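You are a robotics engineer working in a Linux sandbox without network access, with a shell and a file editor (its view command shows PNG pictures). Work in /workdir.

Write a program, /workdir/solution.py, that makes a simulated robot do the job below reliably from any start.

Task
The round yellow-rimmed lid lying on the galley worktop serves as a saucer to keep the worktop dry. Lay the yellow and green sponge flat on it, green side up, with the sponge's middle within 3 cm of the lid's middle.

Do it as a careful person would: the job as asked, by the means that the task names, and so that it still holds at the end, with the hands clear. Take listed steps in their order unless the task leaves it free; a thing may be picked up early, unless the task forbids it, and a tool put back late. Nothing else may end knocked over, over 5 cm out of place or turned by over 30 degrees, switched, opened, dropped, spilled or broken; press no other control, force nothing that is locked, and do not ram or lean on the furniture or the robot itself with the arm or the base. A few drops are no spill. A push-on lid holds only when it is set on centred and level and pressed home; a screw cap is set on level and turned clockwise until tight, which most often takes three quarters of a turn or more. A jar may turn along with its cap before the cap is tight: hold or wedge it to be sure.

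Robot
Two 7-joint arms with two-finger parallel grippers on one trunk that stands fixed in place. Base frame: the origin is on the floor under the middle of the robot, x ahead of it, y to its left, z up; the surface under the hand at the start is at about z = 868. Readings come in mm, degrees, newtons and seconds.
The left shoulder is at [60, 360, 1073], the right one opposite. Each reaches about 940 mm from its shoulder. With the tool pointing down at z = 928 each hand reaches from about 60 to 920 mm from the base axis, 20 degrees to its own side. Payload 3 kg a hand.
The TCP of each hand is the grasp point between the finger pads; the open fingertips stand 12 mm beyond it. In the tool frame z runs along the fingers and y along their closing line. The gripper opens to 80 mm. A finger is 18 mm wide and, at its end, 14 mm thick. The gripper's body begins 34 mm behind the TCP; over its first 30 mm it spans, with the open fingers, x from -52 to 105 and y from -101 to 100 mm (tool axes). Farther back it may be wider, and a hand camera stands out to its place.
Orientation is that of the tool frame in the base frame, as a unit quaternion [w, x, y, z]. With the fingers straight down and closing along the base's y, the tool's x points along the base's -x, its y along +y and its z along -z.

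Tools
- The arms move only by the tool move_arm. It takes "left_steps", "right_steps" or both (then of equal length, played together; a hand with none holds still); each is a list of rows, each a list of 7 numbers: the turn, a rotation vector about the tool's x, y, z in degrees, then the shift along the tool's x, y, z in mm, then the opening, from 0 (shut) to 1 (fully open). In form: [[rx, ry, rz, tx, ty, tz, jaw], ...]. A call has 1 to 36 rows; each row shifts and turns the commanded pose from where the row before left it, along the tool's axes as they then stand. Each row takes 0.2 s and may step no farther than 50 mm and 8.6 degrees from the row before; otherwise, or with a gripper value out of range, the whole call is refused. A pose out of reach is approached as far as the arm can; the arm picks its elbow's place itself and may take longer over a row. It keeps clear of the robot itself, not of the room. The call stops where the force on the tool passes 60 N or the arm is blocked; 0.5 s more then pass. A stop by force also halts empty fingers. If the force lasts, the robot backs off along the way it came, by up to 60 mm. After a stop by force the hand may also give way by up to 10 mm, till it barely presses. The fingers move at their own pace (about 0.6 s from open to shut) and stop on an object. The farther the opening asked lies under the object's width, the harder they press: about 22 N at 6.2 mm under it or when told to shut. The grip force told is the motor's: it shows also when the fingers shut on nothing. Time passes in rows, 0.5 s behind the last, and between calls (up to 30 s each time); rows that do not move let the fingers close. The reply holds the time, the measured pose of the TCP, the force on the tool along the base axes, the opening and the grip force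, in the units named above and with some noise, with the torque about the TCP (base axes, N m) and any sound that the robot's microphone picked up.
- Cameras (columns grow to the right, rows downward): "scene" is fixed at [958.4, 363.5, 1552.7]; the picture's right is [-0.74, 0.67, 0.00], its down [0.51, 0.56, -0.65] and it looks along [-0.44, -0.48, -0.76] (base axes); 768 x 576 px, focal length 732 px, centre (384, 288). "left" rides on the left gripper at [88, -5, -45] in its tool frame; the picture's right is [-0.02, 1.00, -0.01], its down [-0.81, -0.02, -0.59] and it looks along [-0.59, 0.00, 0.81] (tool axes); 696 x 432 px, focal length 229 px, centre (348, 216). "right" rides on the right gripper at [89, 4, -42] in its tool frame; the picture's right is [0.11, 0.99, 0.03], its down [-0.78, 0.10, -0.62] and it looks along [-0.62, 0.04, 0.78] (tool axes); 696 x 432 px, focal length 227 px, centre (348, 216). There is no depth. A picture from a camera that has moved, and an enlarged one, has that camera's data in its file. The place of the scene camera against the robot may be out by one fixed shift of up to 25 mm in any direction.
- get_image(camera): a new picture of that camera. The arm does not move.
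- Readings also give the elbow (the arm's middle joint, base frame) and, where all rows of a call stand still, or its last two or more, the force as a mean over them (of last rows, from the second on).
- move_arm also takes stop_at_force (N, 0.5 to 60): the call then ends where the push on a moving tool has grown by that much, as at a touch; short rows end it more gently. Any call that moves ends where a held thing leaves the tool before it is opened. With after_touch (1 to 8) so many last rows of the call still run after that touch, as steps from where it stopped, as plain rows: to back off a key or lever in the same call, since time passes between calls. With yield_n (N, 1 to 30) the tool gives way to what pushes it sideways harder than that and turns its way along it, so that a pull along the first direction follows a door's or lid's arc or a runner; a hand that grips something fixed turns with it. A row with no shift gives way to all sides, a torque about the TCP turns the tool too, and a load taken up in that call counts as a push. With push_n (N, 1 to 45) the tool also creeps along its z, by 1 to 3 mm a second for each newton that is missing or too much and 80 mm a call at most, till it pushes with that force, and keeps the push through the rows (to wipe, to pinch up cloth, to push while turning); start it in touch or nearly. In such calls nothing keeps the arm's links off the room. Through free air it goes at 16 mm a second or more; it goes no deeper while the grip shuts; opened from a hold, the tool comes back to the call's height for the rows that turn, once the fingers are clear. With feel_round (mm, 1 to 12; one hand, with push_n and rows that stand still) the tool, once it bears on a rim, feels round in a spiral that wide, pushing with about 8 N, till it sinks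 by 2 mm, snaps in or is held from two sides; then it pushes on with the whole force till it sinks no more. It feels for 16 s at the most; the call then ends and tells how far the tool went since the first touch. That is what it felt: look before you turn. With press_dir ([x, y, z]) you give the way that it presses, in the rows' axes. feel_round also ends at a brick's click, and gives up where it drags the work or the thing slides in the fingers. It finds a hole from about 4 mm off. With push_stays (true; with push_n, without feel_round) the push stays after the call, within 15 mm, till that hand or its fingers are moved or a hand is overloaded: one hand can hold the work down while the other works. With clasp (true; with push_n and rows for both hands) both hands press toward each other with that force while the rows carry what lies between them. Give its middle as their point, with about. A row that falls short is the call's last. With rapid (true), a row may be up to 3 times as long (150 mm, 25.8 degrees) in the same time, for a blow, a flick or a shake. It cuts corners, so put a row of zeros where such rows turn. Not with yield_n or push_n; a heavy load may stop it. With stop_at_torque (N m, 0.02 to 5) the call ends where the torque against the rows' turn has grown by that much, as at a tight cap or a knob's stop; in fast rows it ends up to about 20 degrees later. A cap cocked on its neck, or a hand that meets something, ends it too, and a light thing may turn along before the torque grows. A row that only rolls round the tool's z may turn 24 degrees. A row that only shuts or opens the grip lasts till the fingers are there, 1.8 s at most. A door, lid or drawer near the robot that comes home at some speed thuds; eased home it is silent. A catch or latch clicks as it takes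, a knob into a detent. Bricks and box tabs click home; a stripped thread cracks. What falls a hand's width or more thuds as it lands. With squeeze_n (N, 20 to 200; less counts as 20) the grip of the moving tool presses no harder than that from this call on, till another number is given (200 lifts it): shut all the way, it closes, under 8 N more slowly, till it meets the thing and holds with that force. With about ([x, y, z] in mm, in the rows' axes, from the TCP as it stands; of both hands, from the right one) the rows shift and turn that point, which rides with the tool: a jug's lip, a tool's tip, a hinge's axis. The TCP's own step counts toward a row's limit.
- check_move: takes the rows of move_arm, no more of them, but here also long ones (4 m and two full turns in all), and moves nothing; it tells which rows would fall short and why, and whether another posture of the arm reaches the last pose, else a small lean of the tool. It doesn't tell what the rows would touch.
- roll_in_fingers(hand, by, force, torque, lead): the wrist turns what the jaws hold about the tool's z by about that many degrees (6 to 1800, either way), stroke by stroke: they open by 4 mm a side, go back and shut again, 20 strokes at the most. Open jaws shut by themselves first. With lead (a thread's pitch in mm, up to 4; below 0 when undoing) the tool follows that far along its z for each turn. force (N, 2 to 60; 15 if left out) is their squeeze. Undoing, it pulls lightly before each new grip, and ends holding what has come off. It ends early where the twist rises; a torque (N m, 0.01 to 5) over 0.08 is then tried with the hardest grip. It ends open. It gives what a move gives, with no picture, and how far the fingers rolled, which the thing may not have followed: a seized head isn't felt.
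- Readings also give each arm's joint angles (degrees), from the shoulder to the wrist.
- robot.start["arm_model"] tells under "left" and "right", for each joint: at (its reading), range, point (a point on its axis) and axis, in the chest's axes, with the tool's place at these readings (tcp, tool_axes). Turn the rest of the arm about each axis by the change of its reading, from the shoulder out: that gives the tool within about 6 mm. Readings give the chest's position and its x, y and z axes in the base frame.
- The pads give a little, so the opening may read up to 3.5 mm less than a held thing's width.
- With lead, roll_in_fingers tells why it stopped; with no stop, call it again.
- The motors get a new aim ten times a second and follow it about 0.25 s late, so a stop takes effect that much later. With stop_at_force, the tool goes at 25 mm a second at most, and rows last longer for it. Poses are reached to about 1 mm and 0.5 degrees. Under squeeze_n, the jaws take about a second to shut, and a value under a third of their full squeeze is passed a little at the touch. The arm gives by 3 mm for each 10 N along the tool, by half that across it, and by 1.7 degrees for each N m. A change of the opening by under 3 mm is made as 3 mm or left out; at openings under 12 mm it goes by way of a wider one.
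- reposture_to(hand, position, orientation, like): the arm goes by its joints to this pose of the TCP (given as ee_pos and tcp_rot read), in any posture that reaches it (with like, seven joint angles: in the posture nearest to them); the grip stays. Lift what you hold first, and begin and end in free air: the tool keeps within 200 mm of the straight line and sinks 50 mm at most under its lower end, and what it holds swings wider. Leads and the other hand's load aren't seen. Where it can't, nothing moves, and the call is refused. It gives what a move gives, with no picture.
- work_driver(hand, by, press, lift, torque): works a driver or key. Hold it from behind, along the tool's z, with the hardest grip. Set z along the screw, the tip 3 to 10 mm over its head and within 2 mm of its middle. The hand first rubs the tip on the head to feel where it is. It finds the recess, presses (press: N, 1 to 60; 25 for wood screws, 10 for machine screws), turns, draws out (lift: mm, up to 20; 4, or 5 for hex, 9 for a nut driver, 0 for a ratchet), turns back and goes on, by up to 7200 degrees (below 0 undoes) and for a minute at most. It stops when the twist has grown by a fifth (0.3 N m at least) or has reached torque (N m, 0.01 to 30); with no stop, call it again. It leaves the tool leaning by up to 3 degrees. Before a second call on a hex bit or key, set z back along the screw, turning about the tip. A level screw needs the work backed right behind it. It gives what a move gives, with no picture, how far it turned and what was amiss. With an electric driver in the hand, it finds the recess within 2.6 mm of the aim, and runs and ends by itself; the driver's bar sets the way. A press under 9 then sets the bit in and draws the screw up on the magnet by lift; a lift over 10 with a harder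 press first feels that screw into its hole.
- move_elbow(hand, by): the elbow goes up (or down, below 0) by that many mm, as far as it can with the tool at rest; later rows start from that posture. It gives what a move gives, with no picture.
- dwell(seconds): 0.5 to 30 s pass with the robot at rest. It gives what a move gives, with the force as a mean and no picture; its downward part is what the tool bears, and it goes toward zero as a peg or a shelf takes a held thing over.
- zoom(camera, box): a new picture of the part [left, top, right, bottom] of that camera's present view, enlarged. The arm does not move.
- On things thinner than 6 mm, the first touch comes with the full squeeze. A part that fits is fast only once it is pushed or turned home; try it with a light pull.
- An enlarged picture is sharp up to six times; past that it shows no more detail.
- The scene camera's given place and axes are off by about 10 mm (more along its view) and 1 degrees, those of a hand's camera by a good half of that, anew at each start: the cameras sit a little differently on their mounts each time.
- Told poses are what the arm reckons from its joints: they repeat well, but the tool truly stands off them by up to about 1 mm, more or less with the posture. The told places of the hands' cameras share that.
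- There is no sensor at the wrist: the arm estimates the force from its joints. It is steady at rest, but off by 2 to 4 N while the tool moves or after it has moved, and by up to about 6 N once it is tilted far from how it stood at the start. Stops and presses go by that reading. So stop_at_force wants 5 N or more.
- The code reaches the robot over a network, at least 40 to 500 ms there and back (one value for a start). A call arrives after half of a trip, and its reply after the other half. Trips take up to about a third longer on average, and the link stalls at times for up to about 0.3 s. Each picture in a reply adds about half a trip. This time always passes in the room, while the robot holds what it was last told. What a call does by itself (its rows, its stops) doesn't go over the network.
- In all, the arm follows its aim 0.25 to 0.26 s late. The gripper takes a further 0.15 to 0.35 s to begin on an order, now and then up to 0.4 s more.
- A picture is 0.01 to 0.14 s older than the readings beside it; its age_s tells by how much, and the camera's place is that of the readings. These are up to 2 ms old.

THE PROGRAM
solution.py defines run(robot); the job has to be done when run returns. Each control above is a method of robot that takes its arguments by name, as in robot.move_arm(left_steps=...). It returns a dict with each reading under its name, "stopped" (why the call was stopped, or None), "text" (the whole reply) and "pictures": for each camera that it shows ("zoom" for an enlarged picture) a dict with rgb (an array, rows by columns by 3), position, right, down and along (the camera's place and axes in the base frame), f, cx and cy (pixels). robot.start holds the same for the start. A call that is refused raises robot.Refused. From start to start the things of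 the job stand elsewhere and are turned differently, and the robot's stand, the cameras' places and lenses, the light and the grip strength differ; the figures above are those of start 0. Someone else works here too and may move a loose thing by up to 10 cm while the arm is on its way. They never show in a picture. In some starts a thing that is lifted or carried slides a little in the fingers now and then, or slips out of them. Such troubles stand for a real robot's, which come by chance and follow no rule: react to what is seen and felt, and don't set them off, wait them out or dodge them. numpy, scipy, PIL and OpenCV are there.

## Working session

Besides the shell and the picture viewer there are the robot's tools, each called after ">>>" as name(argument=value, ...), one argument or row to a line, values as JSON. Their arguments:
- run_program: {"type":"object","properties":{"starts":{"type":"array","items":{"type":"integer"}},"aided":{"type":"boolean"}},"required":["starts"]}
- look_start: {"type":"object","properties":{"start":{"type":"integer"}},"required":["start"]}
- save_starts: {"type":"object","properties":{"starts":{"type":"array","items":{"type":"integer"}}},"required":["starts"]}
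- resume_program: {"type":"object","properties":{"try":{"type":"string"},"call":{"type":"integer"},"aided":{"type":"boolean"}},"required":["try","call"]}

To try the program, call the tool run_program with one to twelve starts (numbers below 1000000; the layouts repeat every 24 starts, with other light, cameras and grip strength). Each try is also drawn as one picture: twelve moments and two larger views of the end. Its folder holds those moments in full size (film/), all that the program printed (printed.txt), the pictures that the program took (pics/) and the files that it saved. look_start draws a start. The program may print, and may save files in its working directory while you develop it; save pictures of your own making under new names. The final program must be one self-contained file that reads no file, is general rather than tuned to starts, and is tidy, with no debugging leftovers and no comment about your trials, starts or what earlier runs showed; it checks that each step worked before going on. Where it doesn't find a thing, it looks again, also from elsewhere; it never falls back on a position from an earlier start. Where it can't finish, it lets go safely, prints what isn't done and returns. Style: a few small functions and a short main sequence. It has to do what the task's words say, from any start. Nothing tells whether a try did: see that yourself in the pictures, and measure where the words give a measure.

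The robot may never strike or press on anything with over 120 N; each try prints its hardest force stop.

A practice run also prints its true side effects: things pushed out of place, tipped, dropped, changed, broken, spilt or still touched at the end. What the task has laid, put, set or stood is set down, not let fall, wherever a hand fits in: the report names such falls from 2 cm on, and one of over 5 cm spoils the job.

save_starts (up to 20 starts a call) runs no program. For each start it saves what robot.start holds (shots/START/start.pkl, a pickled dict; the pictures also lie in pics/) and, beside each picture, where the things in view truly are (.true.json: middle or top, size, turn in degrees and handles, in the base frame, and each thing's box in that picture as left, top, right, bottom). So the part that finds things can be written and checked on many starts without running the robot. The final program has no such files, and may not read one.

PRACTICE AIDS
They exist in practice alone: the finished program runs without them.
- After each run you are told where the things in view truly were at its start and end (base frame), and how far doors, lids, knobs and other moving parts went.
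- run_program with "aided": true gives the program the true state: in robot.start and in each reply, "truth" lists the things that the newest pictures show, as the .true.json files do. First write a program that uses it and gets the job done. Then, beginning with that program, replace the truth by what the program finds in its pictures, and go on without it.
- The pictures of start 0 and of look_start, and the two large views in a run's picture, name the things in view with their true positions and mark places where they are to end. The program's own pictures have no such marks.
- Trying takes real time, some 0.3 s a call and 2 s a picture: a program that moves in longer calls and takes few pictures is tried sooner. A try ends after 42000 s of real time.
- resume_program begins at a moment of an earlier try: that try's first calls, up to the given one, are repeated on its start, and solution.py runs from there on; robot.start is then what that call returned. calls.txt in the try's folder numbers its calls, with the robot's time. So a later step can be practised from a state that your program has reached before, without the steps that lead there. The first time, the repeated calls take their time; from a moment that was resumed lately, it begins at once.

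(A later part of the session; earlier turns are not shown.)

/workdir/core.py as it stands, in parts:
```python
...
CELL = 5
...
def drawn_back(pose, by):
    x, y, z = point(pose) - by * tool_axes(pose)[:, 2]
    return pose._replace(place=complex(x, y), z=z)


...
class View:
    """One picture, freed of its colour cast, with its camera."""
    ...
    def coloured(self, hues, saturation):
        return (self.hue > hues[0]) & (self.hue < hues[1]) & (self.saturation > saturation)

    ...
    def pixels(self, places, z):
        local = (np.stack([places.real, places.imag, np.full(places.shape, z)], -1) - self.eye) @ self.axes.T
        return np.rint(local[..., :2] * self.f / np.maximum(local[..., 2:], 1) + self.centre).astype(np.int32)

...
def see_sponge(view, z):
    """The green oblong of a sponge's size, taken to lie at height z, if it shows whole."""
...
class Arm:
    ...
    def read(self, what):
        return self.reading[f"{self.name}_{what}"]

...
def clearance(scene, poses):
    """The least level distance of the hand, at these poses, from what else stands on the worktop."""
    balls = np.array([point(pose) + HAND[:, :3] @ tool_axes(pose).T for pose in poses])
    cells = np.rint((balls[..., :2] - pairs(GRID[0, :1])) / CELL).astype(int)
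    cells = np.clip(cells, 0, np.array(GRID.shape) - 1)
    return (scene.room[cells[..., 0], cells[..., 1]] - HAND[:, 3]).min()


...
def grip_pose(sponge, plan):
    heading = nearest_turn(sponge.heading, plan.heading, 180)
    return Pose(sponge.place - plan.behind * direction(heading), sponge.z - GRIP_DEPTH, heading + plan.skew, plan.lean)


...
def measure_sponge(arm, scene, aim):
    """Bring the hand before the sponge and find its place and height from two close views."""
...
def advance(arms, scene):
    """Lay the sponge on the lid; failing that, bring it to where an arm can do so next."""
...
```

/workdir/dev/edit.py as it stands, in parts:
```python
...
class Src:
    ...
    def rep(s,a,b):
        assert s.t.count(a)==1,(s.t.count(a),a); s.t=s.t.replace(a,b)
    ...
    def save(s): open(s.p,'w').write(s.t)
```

```bash
cd /workdir && sed -n 316,366p core.py; cat dev/pics.py; ls runs/014_start22/pics | head -40; cat dev/mk.sh; cat dev/fault.py
```

```text
        (x, y, z), axes = self.read("ee_pos"), self.axes()
        roughly = self.bearing(complex(x, y)) + self.roll_sense * self.read("joint angles")[6]
        heading = nearest_turn(np.degrees(np.arctan2(-axes[0, 1], axes[1, 1])), roughly, 360)
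        return Pose(complex(x, y), z, heading, np.degrees(np.arctan2(-axes[2, 0], -axes[2, 2])))

    def is_at(self, goal):
        pose = self.pose()
        return np.linalg.norm(point(pose) - point(goal)) < 5 and abs(pose.heading - goal.heading) < 3

    def play(self, steps, **options):
        """Run any number of rows; tell why they stopped, if so."""
        for first in range(0, len(steps), 36):
            self.reading = self.robot.move_arm(**{f"{self.name}_steps": steps[first:first + 36]}, **options)
            if self.reading["stopped"]:
                return self.reading["stopped"]
        return None

    def move(self, goal, step=35, **options):
        """Go straight to the pose and make sure that the tool is there."""
        for _ in range(3):
            start = self.pose()
            steps = rows(start, goal, self.gap, step, 8)
            askew = Rotation.from_matrix(self.axes().T @ tool_axes(start)).as_rotvec(degrees=True)
            if np.linalg.norm(askew) > 1:
                steps.insert(0, [*np.clip(askew, -4, 4).tolist(), 0, 0, 0, steps[0][6]])
            stopped = self.play(steps, **options)
            if self.loaded and not self.pinches():
                raise Setback("the sponge slipped out of the fingers")
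            if self.is_at(goal):
                return
            if stopped and "left the tool" not in stopped:
                raise Setback(f"the {self.name} arm {stopped}")
        raise Setback(f"the {self.name} arm fell short of its goal")

    def swing_to(self, goal):
        """Go by the joints to a pose in free air, with the elbow upright and so clear of side walls."""
        bearing = self.bearing(goal.place)
        upright = np.array([self.swing_sense * bearing, -20, 0, 110, 0, 85, self.roll_sense * (goal.heading - bearing)])
        orientation = np.roll(Rotation.from_matrix(tool_axes(goal)).as_quat(), 1)
        with suppress(self.robot.Refused):
            self.reading = self.robot.reposture_to(hand=self.name, position=point(goal).tolist(),
                                                   orientation=orientation.tolist(), like=upright.tolist())
        if not self.is_at(goal):
            self.move(goal)

    def set_gap(self, gap):
        self.gap, self.loaded = gap, False
        self.play([[0, 0, 0, 0, 0, 0, float(gap / OPENING)]])
        self.reading = self.robot.dwell(seconds=0.5)

    def pinches(self):
import sys,glob; sys.path.insert(0,'/workdir/dev')
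from mont import mont
f=[]
for a in sys.argv[1:]:
    d,cam,lo,hi=a.split(':'); f+=sorted(glob.glob(f'/workdir/runs/{d}/pics/*{cam}.png'))[int(lo):int(hi)]
mont(f,'/workdir/dev/t.png',4,420,[x.split('/')[-3][4:]+' '+x.split('/')[-1] for x in f])
000_left.json
000_left.png
000_right.json
000_right.png
000_scene.json
000_scene.png
003_left.json
003_left.png
004_right.json
004_right.png
010_left.json
010_left.png
013_left.json
013_left.png
023_left.json
023_left.png
024_right.json
024_right.png
027_left.json
027_left.png
028_right.json
028_right.png
043_left.json
043_left.png
044_right.json
044_right.png
050_right.json
050_right.png
053_right.json
053_right.png
064_left.json
064_left.png
065_right.json
065_right.png
071_right.json
071_right.png
073_right.json
073_right.png
085_left.json
085_left.png
#!/bin/bash
cd /workdir
if [ -n "$1" ]; then (cat core.py dev/hook.py; sed "s/@@/$1/" dev/fault.py) > solution.py; else cat core.py dev/hook.py > solution.py; fi
python -c "import ast;ast.parse(open('solution.py').read())"

# ======== development fault injection
FAULTS = "@@"
_once = set()
def _first(k):
    if k in _F and k not in _once:
        _once.add(k); _log("FAULT", k); return True
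def _rnd(lo, hi):
    d = _rng.uniform(lo, hi) * direction(_rng.uniform(0, 360)); _log("by", np.round(d)); print("fault by", np.round(d)); return d
_survey, _measure, _plan, _carry, _cam, _play = survey, measure_sponge, plan_carry, carry, see_camera_error, Arm.play
def survey(*a):
    s = _survey(*a)
    if _first("A"): s = s._replace(lid=s.lid._replace(place=s.lid.place + _rnd(40, 100)))
    if _first("B"): s = s._replace(sponge=s.sponge._replace(place=s.sponge.place + _rnd(20, 100)))
    return s
def measure_sponge(*a):
    s = _measure(*a)
    return s._replace(place=s.place + _rnd(20, 60)) if _first("C") else s
def plan_carry(arms, scene, spot):
    if spot is None and (_first("E") or _first("F")): return None
    if spot is not None and "F" in _F and "F2" not in _once: _once.add("F2"); return None
    return _plan(arms, scene, spot)
def carry(arms, scene, plan, grip):
    p = _carry(arms, scene, plan, grip)
    if _first("G"):
        d = _rnd(25, 70); p = p._replace(place=p.place + d); plan.arm.move(plan.arm.pose()._replace(place=p.place))
    return p
def see_camera_error(*a):
    return None if "H" in _F else _cam(*a)
def _p(self, steps, **o):
    if self.loaded and len(steps) > 6 and _first("D"):
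        k = max(1, int(len(steps) * _rng.uniform(0.3, 0.95))); _play(self, steps[:k], **o)
        _play(self, [[0] * 6 + [1.0]]); self.robot.dwell(seconds=0.5); _play(self, [[0] * 6 + [1.0]]); _play(self, [[0] * 5 + [-10, 1.0]]); _play(self, [[0] * 6 + [steps[0][6]]])
        return "the held thing left the tool"
    return _play(self, steps, **o)
Arm.play = _p
_run2 = run
def run(robot):
    global _F, _rng
    seed = int(robot.start["pictures"]["left"]["f"] * 10 + robot.start["pictures"]["right"]["f"] * 1000)
    _rng = np.random.default_rng(seed)
    _F = _rng.choice(FAULTS.split(","))
    print("fault", _F)
    _run2(robot)
```

View /workdir/runs/014_start22/map2.png

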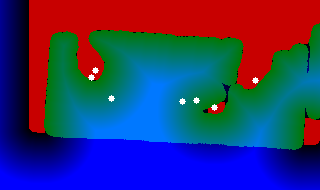

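```bash
cd /workdir && python - <<'E'
from PIL import Image
fs=['043_left','044_right','050_right','053_right']
ims=[Image.open(f'runs/014_start22/pics/{f}.png').convert('RGB') for f in fs]
w,h=ims[0].size
M=Image.new('RGB',(2*w,2*h))
for i,im in enumerate(ims): M.paste(im,((i%2)*w,(i//2)*h))
M.save('dev/t.png')
E
```

```text
(no output)
```

View /workdir/dev/t.png

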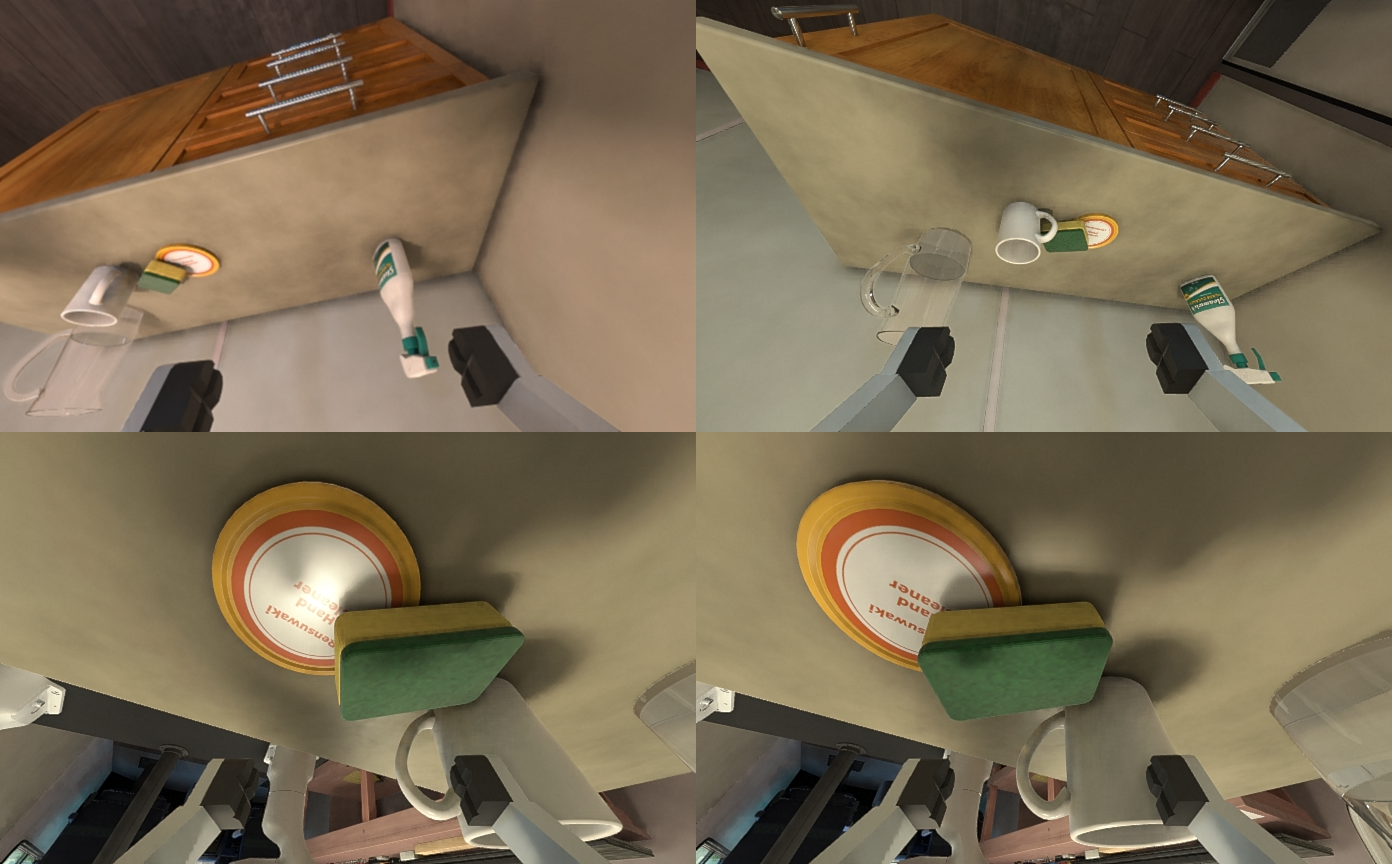

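```bash
cd /workdir && cat > dev/t14.py <<'E'
import re,glob,numpy as np
pat=re.compile(r'Sponge\(([-\d.]+)([-+][\d.]+)j,([-\d.]+),([-\d.]+),([-\d.]+),([-\d.]+)\)')
S=[];D=[]
for f in sorted(glob.glob('runs/0*/log.txt')):
    if int(f.split('/')[1][:3])<7: continue
    last=None
    for l in open(f):
        m=pat.search(l)
        if not m: continue
        v=list(map(float,m.groups()))
        if l.startswith('survey'):
            last=v; S.append((v[4]/v[5],f,v))
        elif l.startswith('measure_sponge') and last:
            D.append((abs((v[3]-last[3]+90)%180-90),np.hypot(v[0]-last[0],v[1]-last[1]),v[4]/v[5],f))
S.sort(); print(len(S)); [print(round(s[0],2),s[1],s[2]) for s in S[:14]+S[-8:]]
D.sort(); print(len(D)); [print(np.round(d[:3],2),d[3]) for d in D[-14:]]
D.sort(key=lambda d:d[1]); [print('place',np.round(d[:3],2),d[3]) for d in D[-10:]]
D.sort(key=lambda d:d[2]); [print('asp',np.round(d[:3],2),d[3]) for d in D[:6]+D[-4:]]
E
python dev/t14.py; cat dev/hook.py; ls dev
```

```text
198
1.02 runs/014_start22/log.txt [756.0, -201.4, 993.7, 117.8, 69.6, 68.4]
1.04 runs/014_start22/log.txt [757.7, -189.8, 993.7, 25.7, 70.5, 67.5]
1.09 runs/014_start22/log.txt [755.5, -201.2, 993.7, 24.9, 71.7, 65.7]
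1.1 runs/014_start22/log.txt [755.8, -200.4, 993.7, 24.6, 71.1, 64.7]
1.13 runs/014_start22/log.txt [755.4, -200.5, 993.7, 24.5, 72.3, 64.0]
1.14 runs/014_start21/log.txt [864.8, -89.6, 980.3, 176.5, 85.0, 74.7]
1.26 runs/014_start39/log.txt [695.1, -79.5, 953.5, 16.5, 102.8, 81.3]
1.32 runs/010_start24/log.txt [731.2, 220.7, 892.2, 69.1, 95.6, 72.5]
1.32 runs/010_start24/log.txt [732.3, 219.1, 892.2, 69.1, 96.0, 72.6]
1.32 runs/010_start24/log.txt [730.0, 218.6, 892.2, 71.5, 96.0, 72.5]
1.33 runs/010_start24/log.txt [730.1, 220.1, 892.2, 69.4, 96.0, 72.2]
1.34 runs/010_start24/log.txt [731.8, 219.9, 892.2, 69.4, 97.4, 72.6]
1.38 runs/010_start24/log.txt [730.9, 220.8, 892.2, 68.8, 96.0, 69.7]
1.38 runs/009_start300015/log.txt [731.3, 207.7, 948.2, 63.2, 97.4, 70.6]
1.59 runs/010_start300009/log.txt [731.6, 45.1, 901.9, 129.9, 89.4, 56.2]
1.59 runs/014_start38/log.txt [924.9, 75.3, 996.1, 137.6, 99.0, 62.1]
1.6 runs/011_start38/log.txt [862.8, 97.4, 996.2, 138.9, 101.1, 63.1]
1.61 runs/014_start38/log.txt [926.3, 75.6, 995.4, 137.0, 99.7, 62.1]
1.61 runs/010_start25/log.txt [721.3, -28.1, 964.6, 166.7, 121.9, 75.7]
1.63 runs/014_start37/log.txt [684.2, -8.4, 877.1, 32.3, 98.4, 60.2]
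1.67 runs/014_start38/log.txt [831.6, -4.0, 996.5, 136.9, 107.9, 64.5]
1.98 runs/014_start35/log.txt [690.3, -116.5, 939.4, 165.7, 124.1, 62.6]
111
[1.7 4.1 1.5] runs/014_start33/log.txt
[1.7  6.96 1.48] runs/010_start24/log.txt
[1.8  4.88 1.45] runs/014_start240021/log.txt
[2.3  0.32 1.49] runs/010_start300019/log.txt
[ 3.8  19.24  1.33] runs/014_start22/log.txt
[4.7  4.53 1.68] runs/010_start25/log.txt
[5.1  3.67 1.58] runs/014_start39/log.txt
[ 7.2  14.46  1.4 ] runs/014_start21/log.txt
[ 9.5  11.75  1.61] runs/014_start35/log.txt
[14.    9.26  1.38] runs/014_start37/log.txt
[74.9  18.63  1.49] runs/014_start22/log.txt
[75.   20.16  1.49] runs/014_start22/log.txt
[75.2  13.67  1.49] runs/014_start22/log.txt
[75.6  20.31  1.49] runs/014_start22/log.txt
place [ 0.2  10.88  1.51] runs/009_start720023/log.txt
place [ 1.4  11.58  1.46] runs/009_start300014/log.txt
place [ 9.5  11.75  1.61] runs/014_start35/log.txt
place [ 0.5  12.55  1.47] runs/009_start300014/log.txt
place [75.2  13.67  1.49] runs/014_start22/log.txt
place [ 7.2  14.46  1.4 ] runs/014_start21/log.txt
place [74.9  18.63  1.49] runs/014_start22/log.txt
place [ 3.8  19.24  1.33] runs/014_start22/log.txt
place [75.   20.16  1.49] runs/014_start22/log.txt
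place [75.6  20.31  1.49] runs/014_start22/log.txt
asp [ 3.8  19.24  1.33] runs/014_start22/log.txt
asp [14.    9.26  1.38] runs/014_start37/log.txt
asp [ 7.2  14.46  1.4 ] runs/014_start21/log.txt
asp [0.2  2.64 1.41] runs/010_start27/log.txt
asp [ 0.1  10.29  1.44] runs/011_start38/log.txt
asp [0.1  4.11 1.45] runs/014_start240021/log.txt
asp [0.2  4.84 1.67] runs/014_start20/log.txt
asp [0.8  5.6  1.68] runs/013_start20/log.txt
asp [4.7  4.53 1.68] runs/010_start25/log.txt
asp [0.2  2.04 1.89] runs/014_start38/log.txt


# ======== development logging
_T = {}
def _fmt(t):
    return type(t).__name__ + "(" + ",".join(("%.1f%+.1fj" % (v.real, v.imag) if isinstance(v, complex) else v.name if hasattr(v, "name") else "None" if v is None else "%.1f" % v) for v in t) + ")" if t else "None"
_L = open("log.txt", "w")
def _log(*a):
    print(*a, file=_L, flush=True)
class _R:
    def __init__(s, r): s._r = r; s._see(r.start)
    def _see(s, x):
        o = ""
        for t in x.get("truth", []) or []:
            c = np.array(t["centre"])
            if t["name"] in _T and np.linalg.norm(c - _T[t["name"]]["centre"]) > 2.5: o += f" |{t['name']}->{c.astype(int).tolist()}"
            _T[t["name"]] = t
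        return o
    def __getattr__(s, k):
        f = getattr(s._r, k)
        if k not in ("move_arm", "dwell", "get_image", "check_move", "reposture_to"): return f
        def g(**a):
            try: x = f(**a)
            except s._r.Refused as e:
                _log("REFUSED", k, e); raise
            o = s._see(x)
            if k in ("move_arm", "reposture_to"):
                h = a.get("hand") or ("left" if "left_steps" in a else "right")
                _log("mv" if k == "move_arm" else "mvJ", x["time"], h[0], np.round(x[h + "_ee_pos"]).astype(int).tolist(), "gap", x[h + "_finger_gap"], x[h + "_grip_force"], "Fz", x[h + "_ft_force"][2], "j", np.round(x[h + "_joint angles"]).astype(int).tolist(), "el", np.round(x[h + "_elbow"]).astype(int).tolist(), x["stopped"] or "", o)
            elif k == "check_move":
                if "every row" not in x["text"]: _log("check", x["text"][:230])
            elif o: _log(k, o)
            return x
        return g
def _wrap(name, show):
    if name not in globals(): return
    f = globals()[name]
    def g(*a, **k):
        try: r = f(*a, **k)
        except Setback as e:
            _log("SETBACK", name, e); raise
        _log(name, show(r)); return r
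    globals()[name] = g
def _tr(n): return f"true {_T[n]['centre']} {_T[n].get('top_z', '')}" if n in _T else ""
_n = [0]
def _sv(s):
    im = np.dstack([(s.room == 0) * 200, (s.bare > 0) * 120, np.minimum(s.room, 255)]).astype(np.uint8)
    for k, t in _T.items(): cv2.circle(im, (int((t["centre"][1] + 800) / 5), int((t["centre"][0] - 300) / 5)), 3, (255, 255, 255), -1)
    _n[0] += 1; cv2.imwrite(f"map{_n[0]}.png", im[::-1, ::-1, ::-1])
    import pickle; pickle.dump((s.worktop, tuple(s.lid), tuple(s.sponge), s.bare.astype(np.float32), s.room.astype(np.float32)), open(f"scene{_n[0]}.pkl", "wb"))
    return f"{s.worktop:.1f} {_fmt(s.lid)} {_tr('lid')} {_fmt(s.sponge)} {_tr('sponge')}"
_wrap("survey", _sv)
_wrap("plan_carry", _fmt)
_wrap("plan_pull", lambda r: r and (_fmt(r[1]), np.round(r[2])))
_wrap("measure_sponge", lambda r: _fmt(r) + _tr("sponge"))
_wrap("carry", _fmt)
_wrap("see_known_lid", lambda r: _fmt(r) + _tr("lid"))
_wrap("see_camera_error", lambda r: r if r is None else r.round(1))
_run = run
def run(robot):
    _run(_R(robot))
col.py
core_007.py
core_011.py
e10.py
e11.py
e12.py
e13.py
e14.py
e15.py
edit.py
fault.py
hands.png
hook.py
m_left_0.png
m_right_0.png
m_scene_0.png
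m_scene_12.png
m_scene_20.png
mk.sh
mont.py
pics.py
t.png
t1.py
t10.py
t11.py
t12.py
t13.py
t14.py
t2.py
t3.py
t4.py
t5.py
t6.py
t6.txt
t7.py
t8.py
t9.py
tab.py
tab2.py
vis.py
x1.py
```

```bash
cd /workdir && cat > dev/t15.py <<'E'
import sys,glob,json,re,numpy as np,cv2
sys.path.insert(0,'/workdir')
from core import *
from PIL import Image
def load(f):
    j=json.load(open(f[:-4]+'.json')); j['rgb']=np.array(Image.open(f).convert('RGB')); return j
if __name__=='__main__':
    print(open('runs/014_start22/pics/043_left.json').read())
    for d in ['014_start21','014_start35','014_start37','014_start38','013_start20','010_start25']:
        print(d); 
        for l in open(f'runs/{d}/log.txt'):
            if l.startswith(('survey','measure_sponge','FAULT','SETBACK')): print('  ',l.strip()[:200])
        print([f.split('/')[-1][:-4] for f in sorted(glob.glob(f'runs/{d}/pics/*.png'))])
E
python dev/t15.py
```

```text
{"position": [379.4, 327.8, 1300.4], "right": [0.2683, 0.958, 0.1021], "down": [0.6356, -0.2556, 0.7284], "along": [0.7239, -0.1306, -0.6774], "f": 235.0, "cx": 348.0, "cy": 216.0, "age_s": 0.103}
014_start21
   survey 950.4 Lid(773.2-134.2j,955.3,62.1) true [770.0, -135.0, 957.0]  Sponge(946.8+147.8j,979.5,27.8,98.8,67.2) true [939.0, 144.0, 969.0] 985.0
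   FAULT A
   measure_sponge Sponge(941.1+145.7j,982.0,27.2,100.3,68.4)true [939.0, 144.0, 969.0] 985.0
   FAULT D
   SETBACK carry the sponge slipped out of the fingers
   survey 949.9 Lid(776.8-133.7j,955.1,64.8) true [770.0, -135.0, 957.0]  Sponge(864.8-89.6j,980.3,176.5,85.0,74.7) true [850.0, -90.0, 975.0] 997.0
   measure_sponge Sponge(850.4-88.3j,985.6,169.3,97.6,69.7)true [850.0, -90.0, 975.0] 997.0
   survey 949.9 Lid(775.4-134.9j,955.1,64.8) true [770.0, -135.0, 957.0]  Sponge(779.8-135.1j,990.7,168.5,100.5,67.0) true [775.0, -136.0, 979.0] 995.0
['000_left', '000_right', '000_scene', '003_left', '004_right', '011_left', '013_left', '039_left', '040_right', '046_right', '048_right', '058_right', '072_left', '073_right']
014_start35
   survey 910.6 Lid(747.0-90.1j,915.5,61.6) true [748.0, -90.0, 920.0]  Sponge(721.2+246.6j,939.6,36.5,98.6,67.2) true [723.0, 249.0, 931.0] 947.0
   measure_sponge Sponge(721.8+248.0j,943.1,36.1,103.8,67.0)true [723.0, 249.0, 931.0] 947.0
   FAULT C
   survey 910.7 Lid(746.7-89.8j,915.6,61.0) true [748.0, -90.0, 920.0]  Sponge(718.3+256.3j,939.4,44.0,97.4,67.3) true [719.0, 258.0, 931.0] 947.0
   measure_sponge Sponge(718.0+257.8j,943.0,44.1,103.9,66.7)true [719.0, 258.0, 931.0] 947.0
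   FAULT G
   survey 910.7 Lid(750.0-88.0j,915.6,61.0) true [750.0, -89.0, 920.0]  Sponge(690.3-116.5j,939.4,165.7,124.1,62.6) true [687.0, -108.0, 940.0] 965.0
   measure_sponge Sponge(684.3-106.4j,957.1,175.2,106.2,66.0)true [687.0, -108.0, 940.0] 965.0
   survey 910.7 Lid(748.4-87.6j,915.6,61.0) true [750.0, -87.0, 920.0]  Sponge(756.2-89.1j,949.1,175.5,95.0,64.9) true [755.0, -88.0, 941.0] 957.0
['000_left', '000_right', '000_scene', '003_left', '004_right', '011_left', '013_left', '030_left', '031_right', '038_left', '040_left', '051_left', '066_left', '067_right', '073_right', '076_right', '085_right', '099_left', '101_right']
014_start37
   survey 847.8 Lid(729.4+45.6j,852.4,57.7) true [726.0, 44.0, 858.0]  Sponge(574.7+327.6j,874.9,61.2,91.0,61.9) true [570.0, 322.0, 869.0] 884.0
   FAULT A
   measure_sponge Sponge(569.6+323.4j,879.3,61.3,93.1,62.5)true [570.0, 322.0, 869.0] 884.0
   FAULT G
   survey 849.5 Lid(729.5+47.0j,854.2,58.7) true [726.0, 44.0, 858.0]  Sponge(684.2-8.4j,877.1,32.3,98.4,60.2) true [676.0, -10.0, 876.0] 897.0
   measure_sponge Sponge(675.1-10.1j,889.1,46.3,86.6,62.9)true [676.0, -10.0, 876.0] 897.0
   survey 849.5 Lid(727.0+43.8j,854.2,58.7) true [725.0, 43.0, 858.0]  Sponge(733.6+52.3j,886.5,47.0,87.6,59.4) true [731.0, 50.0, 879.0] 893.0
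['000_left', '000_right', '000_scene', '003_left', '004_right', '011_left', '013_left', '023_left', '026_left', '041_left', '042_right', '048_left', '051_left', '060_left', '075_left', '076_right']
014_start38
   survey 963.6 Lid(759.8-72.4j,969.0,67.7) true [760.0, -67.0, 965.0]  Sponge(926.3+75.6j,995.4,137.0,99.7,62.1) true [930.0, 82.0, 977.0] 994.0
   FAULT B
   SETBACK measure_sponge the sponge is not where it was
   survey 963.9 Lid(759.7-72.2j,969.4,68.5) true [760.0, -67.0, 965.0]  Sponge(924.9+75.3j,996.1,137.6,99.0,62.1) true [930.0, 82.0, 977.0] 994.0
   measure_sponge Sponge(931.3+82.8j,989.5,137.5,101.8,70.0)true [930.0, 82.0, 977.0] 994.0
   FAULT D
   SETBACK carry the sponge slipped out of the fingers
   survey 965.1 Lid(761.5-70.3j,970.4,66.8) true [760.0, -67.0, 965.0]  Sponge(831.6-4.0j,996.5,136.9,107.9,64.5) true [828.0, -1.0, 982.0] 1003.0
   measure_sponge Sponge(832.0-6.0j,992.8,136.7,128.5,68.1)true [828.0, -1.0, 982.0] 1003.0
   survey 965.1 Lid(755.9-70.6j,970.4,66.8) true [759.0, -68.0, 965.0]  Sponge(739.1-74.4j,1007.2,138.4,101.4,66.4) true [743.0, -70.0, 987.0] 1004.0
['000_left', '000_right', '000_scene', '003_left', '004_right', '010_left', '019_left', '020_right', '027_left', '029_left', '055_left', '056_right', '060_left', '061_right', '067_left', '069_left', '078_left', '092_left', '093_right']
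013_start20
   survey 921.5 Lid(785.7+78.6j,926.5,61.9) true [786.0, 80.0, 923.0]  Sponge(869.3+360.0j,950.6,58.6,96.2,66.7) true [865.0, 363.0, 935.0] 951.0
   measure_sponge Sponge(865.6+364.2j,948.1,59.4,109.4,65.3)true [865.0, 363.0, 935.0] 951.0
   survey 921.5 Lid(778.7+77.1j,926.5,61.9) true [786.0, 80.0, 923.0]  Sponge(780.5+74.9j,960.5,59.8,94.4,65.3) true [786.0, 77.0, 945.0] 961.0
['000_left', '000_right', '000_scene', '003_left', '004_right', '011_left', '013_left', '023_left', '037_left', '038_right']
010_start25
   survey 924.6 Lid(728.0-97.2j,929.6,63.5) true [733.0, -95.0, 924.0]  Sponge(692.5+207.6j,954.4,39.4,93.9,66.7) true [699.0, 214.0, 936.0] 952.0
   measure_sponge Sponge(700.5+214.2j,947.9,39.3,101.6,66.2)true [699.0, 214.0, 936.0] 952.0
   FAULT D
   SETBACK carry the sponge slipped out of the fingers
   survey 924.6 Lid(729.6-96.6j,929.6,63.5) true [733.0, -95.0, 924.0]  Sponge(721.3-28.1j,964.6,166.7,121.9,75.7) true [721.0, -32.0, 945.0] 970.0
   measure_sponge Sponge(724.3-31.5j,956.3,171.4,110.6,66.0)true [721.0, -32.0, 945.0] 970.0
   survey 924.6 Lid(727.1-97.5j,929.6,63.5) true [733.0, -96.0, 924.0]  Sponge(720.5-103.7j,964.6,169.0,93.5,66.1) true [727.0, -102.0, 945.0] 961.0
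['000_left', '000_right', '000_scene', '002_left', '005_left', '006_right', '013_left', '015_left', '039_left', '040_right', '047_right', '049_right', '058_right', '059_left', '071_left', '072_right']
```

```bash
cd /workdir && cat > dev/t16.py <<'E'
import sys; sys.path.insert(0,'/workdir/dev')
from t15 import *
out=[]
for f,c,z in [('014_start22/pics/043_left',748-183j,1000),('014_start22/pics/044_right',748-183j,1000),('014_start21/pics/039_left',850-90j,990),('014_start21/pics/040_right',850-90j,990),('014_start38/pics/069_left',828-1j,993),('013_start20/pics/013_left',865+363j,948),('014_start35/pics/066_left',687-108j,955),('014_start35/pics/067_right',687-108j,955)]:
    p=load(f'runs/{f}.png'); v=View(p)
    m=v.coloured((95,178),0.17)
    im=p['rgb'].copy()
    u,w=v.pixels(np.array([c]),z)[0]
    d=np.linalg.norm(v.eye-[c.real,c.imag,z]); r=int(110*v.f/d)
    k=340/(2*r)
    M=np.array([[k,0,-k*(u-r)],[0,k,-k*(w-r)]])
    big=cv2.warpAffine(im,M,(340,340),flags=cv2.INTER_CUBIC); mb=cv2.warpAffine(m.astype(np.uint8),M,(340,340),flags=cv2.INTER_NEAREST)
    cv2.drawContours(big,cv2.findContours(mb,cv2.RETR_LIST,cv2.CHAIN_APPROX_NONE)[0],-1,(255,0,255),1)
    out.append(big); print(f,see_sponge(v,z))
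Image.fromarray(np.vstack([np.hstack(out[:4]),np.hstack(out[4:])])).save('dev/t.png')
E
python dev/t16.py
```

```text
014_start22/pics/043_left Sponge(place=(753.7555541992188-205.65890502929688j), z=1000, heading=24.471712112426758, length=73.4090576171875, width=65.00703430175781)
014_start22/pics/044_right None
014_start21/pics/039_left Sponge(place=(857.1268310546875-99.23845672607422j), z=990, heading=176.49921417236328, length=85.34292602539062, width=75.03400421142578)
014_start21/pics/040_right Sponge(place=(851.4837646484375-89.23159790039062j), z=990, heading=162.9061508178711, length=91.02023315429688, width=54.81849670410156)
014_start38/pics/069_left Sponge(place=(829.6231689453125-12.741012573242188j), z=993, heading=136.67970275878906, length=132.5435333251953, width=70.21742248535156)
013_start20/pics/013_left Sponge(place=(868.4324951171875+372.73504638671875j), z=948, heading=59.38508987426758, length=114.96542358398438, width=68.61591339111328)
014_start35/pics/066_left Sponge(place=(680.5799560546875-101.19337463378906j), z=955, heading=165.7253189086914, length=117.7300033569336, width=59.41920471191406)
014_start35/pics/067_right Sponge(place=(672.9489135742188-104.3995361328125j), z=955, heading=3.484126329421997, length=112.68641662597656, width=65.7469711303711)
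```

View /workdir/dev/t.png

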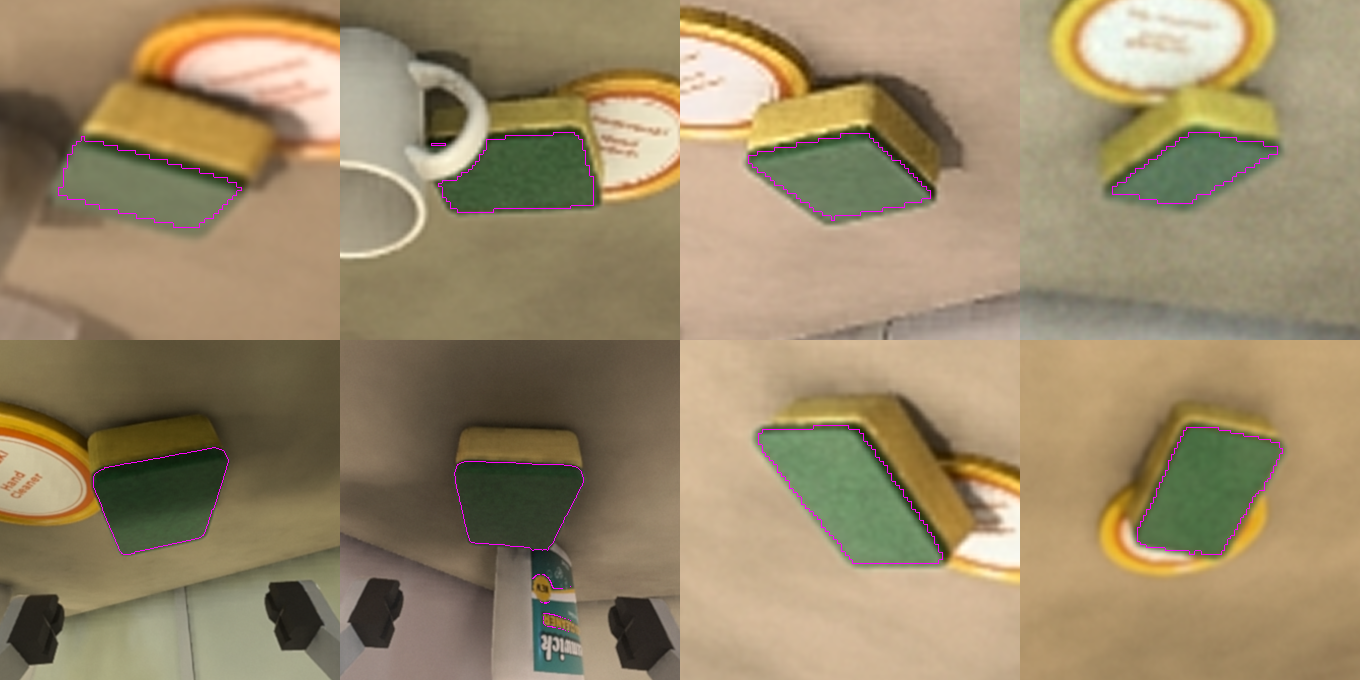

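```bash
cd /workdir && cp core.py dev/core_014.py && cat dev/edit.py && cat > dev/e16.py <<'E'
import sys; sys.path.insert(0,'/workdir/dev')
from edit import Src
s=Src()
s.rep('''    """A step did not work out; the job has to be looked at anew."""
''','''    """A step did not work out; the job has to be looked at anew."""


class Misjudged(Setback):
    """Seen from close by, the sponge does not lie as the plan took it to."""

    def __init__(self, sponge):
        super().__init__("the sponge does not lie as it seemed to")
        self.sponge = sponge
''')
s.rep('''    arm = plan.arm
    sponge = measure_sponge(arm, scene, grip_pose(scene.sponge, plan))
    grip = grip_pose(sponge, plan)
''','''    arm, planned = plan.arm, grip_pose(scene.sponge, plan)
    sponge = measure_sponge(arm, scene, planned)
    grip = grip_pose(sponge, plan)
    if abs(grip.heading - planned.heading) > 25 or clearance(scene, [drawn_back(grip, 40), grip]) < -CELL:
        raise Misjudged(sponge)
''')
s.rep('''def run(robot):
''','''def attempt(arms, scene):
    """Advance the job, with a second plan if the close look at the sponge upsets the first."""
    try:
        advance(arms, scene)
    except Misjudged as seen:
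        advance(arms, scene._replace(sponge=seen.sponge))


def run(robot):
''')
s.rep('''            if attempts_left:
                advance(arms, scene)
''','''            if attempts_left:
                attempt(arms, scene)
''')
s.save()
E
python dev/e16.py && diff dev/core_014.py core.py; grep -n '^FAULTS' runs/014_start22/solution.py; python -m pyflakes core.py 2>&1 | head
```

```text
import re
class Src:
    def __init__(s,p='/workdir/core.py'): s.p=p; s.t=open(p).read()
    def rep(s,a,b):
        assert s.t.count(a)==1,(s.t.count(a),a); s.t=s.t.replace(a,b)
    def span(s,a,b,new):
        i=s.t.index(a); j=s.t.index(b,i) if b else len(s.t); s.t=s.t[:i]+new+s.t[j:]
    def save(s): open(s.p,'w').write(s.t)
47a48,55
> class Misjudged(Setback):
>     """Seen from close by, the sponge does not lie as the plan took it to."""
> 
>     def __init__(self, sponge):
>         super().__init__("the sponge does not lie as it seemed to")
>         self.sponge = sponge
> 
> 
573,574c581,582
<     arm = plan.arm
<     sponge = measure_sponge(arm, scene, grip_pose(scene.sponge, plan))
---
>     arm, planned = plan.arm, grip_pose(scene.sponge, plan)
>     sponge = measure_sponge(arm, scene, planned)
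575a584,585
>     if abs(grip.heading - planned.heading) > 25 or clearance(scene, [drawn_back(grip, 40), grip]) < -CELL:
>         raise Misjudged(sponge)
667a678,685
> def attempt(arms, scene):
>     """Advance the job, with a second plan if the close look at the sponge upsets the first."""
>     try:
>         advance(arms, scene)
>     except Misjudged as seen:
>         advance(arms, scene._replace(sponge=seen.sponge))
> 
> 
680c698
<                 advance(arms, scene)
---
>                 attempt(arms, scene)
747:FAULTS = "AD,AG,BD,CG"
python3.13: No module named pyflakes
```

```bash
cd /workdir && sed -i 's/^_wrap("carry", _fmt)/_wrap("carry", _fmt)\n_wrap("pick_up", _fmt)/' dev/hook.py && dev/mk.sh AD,AG,BD,CG && echo ok
```

```text
ok
```

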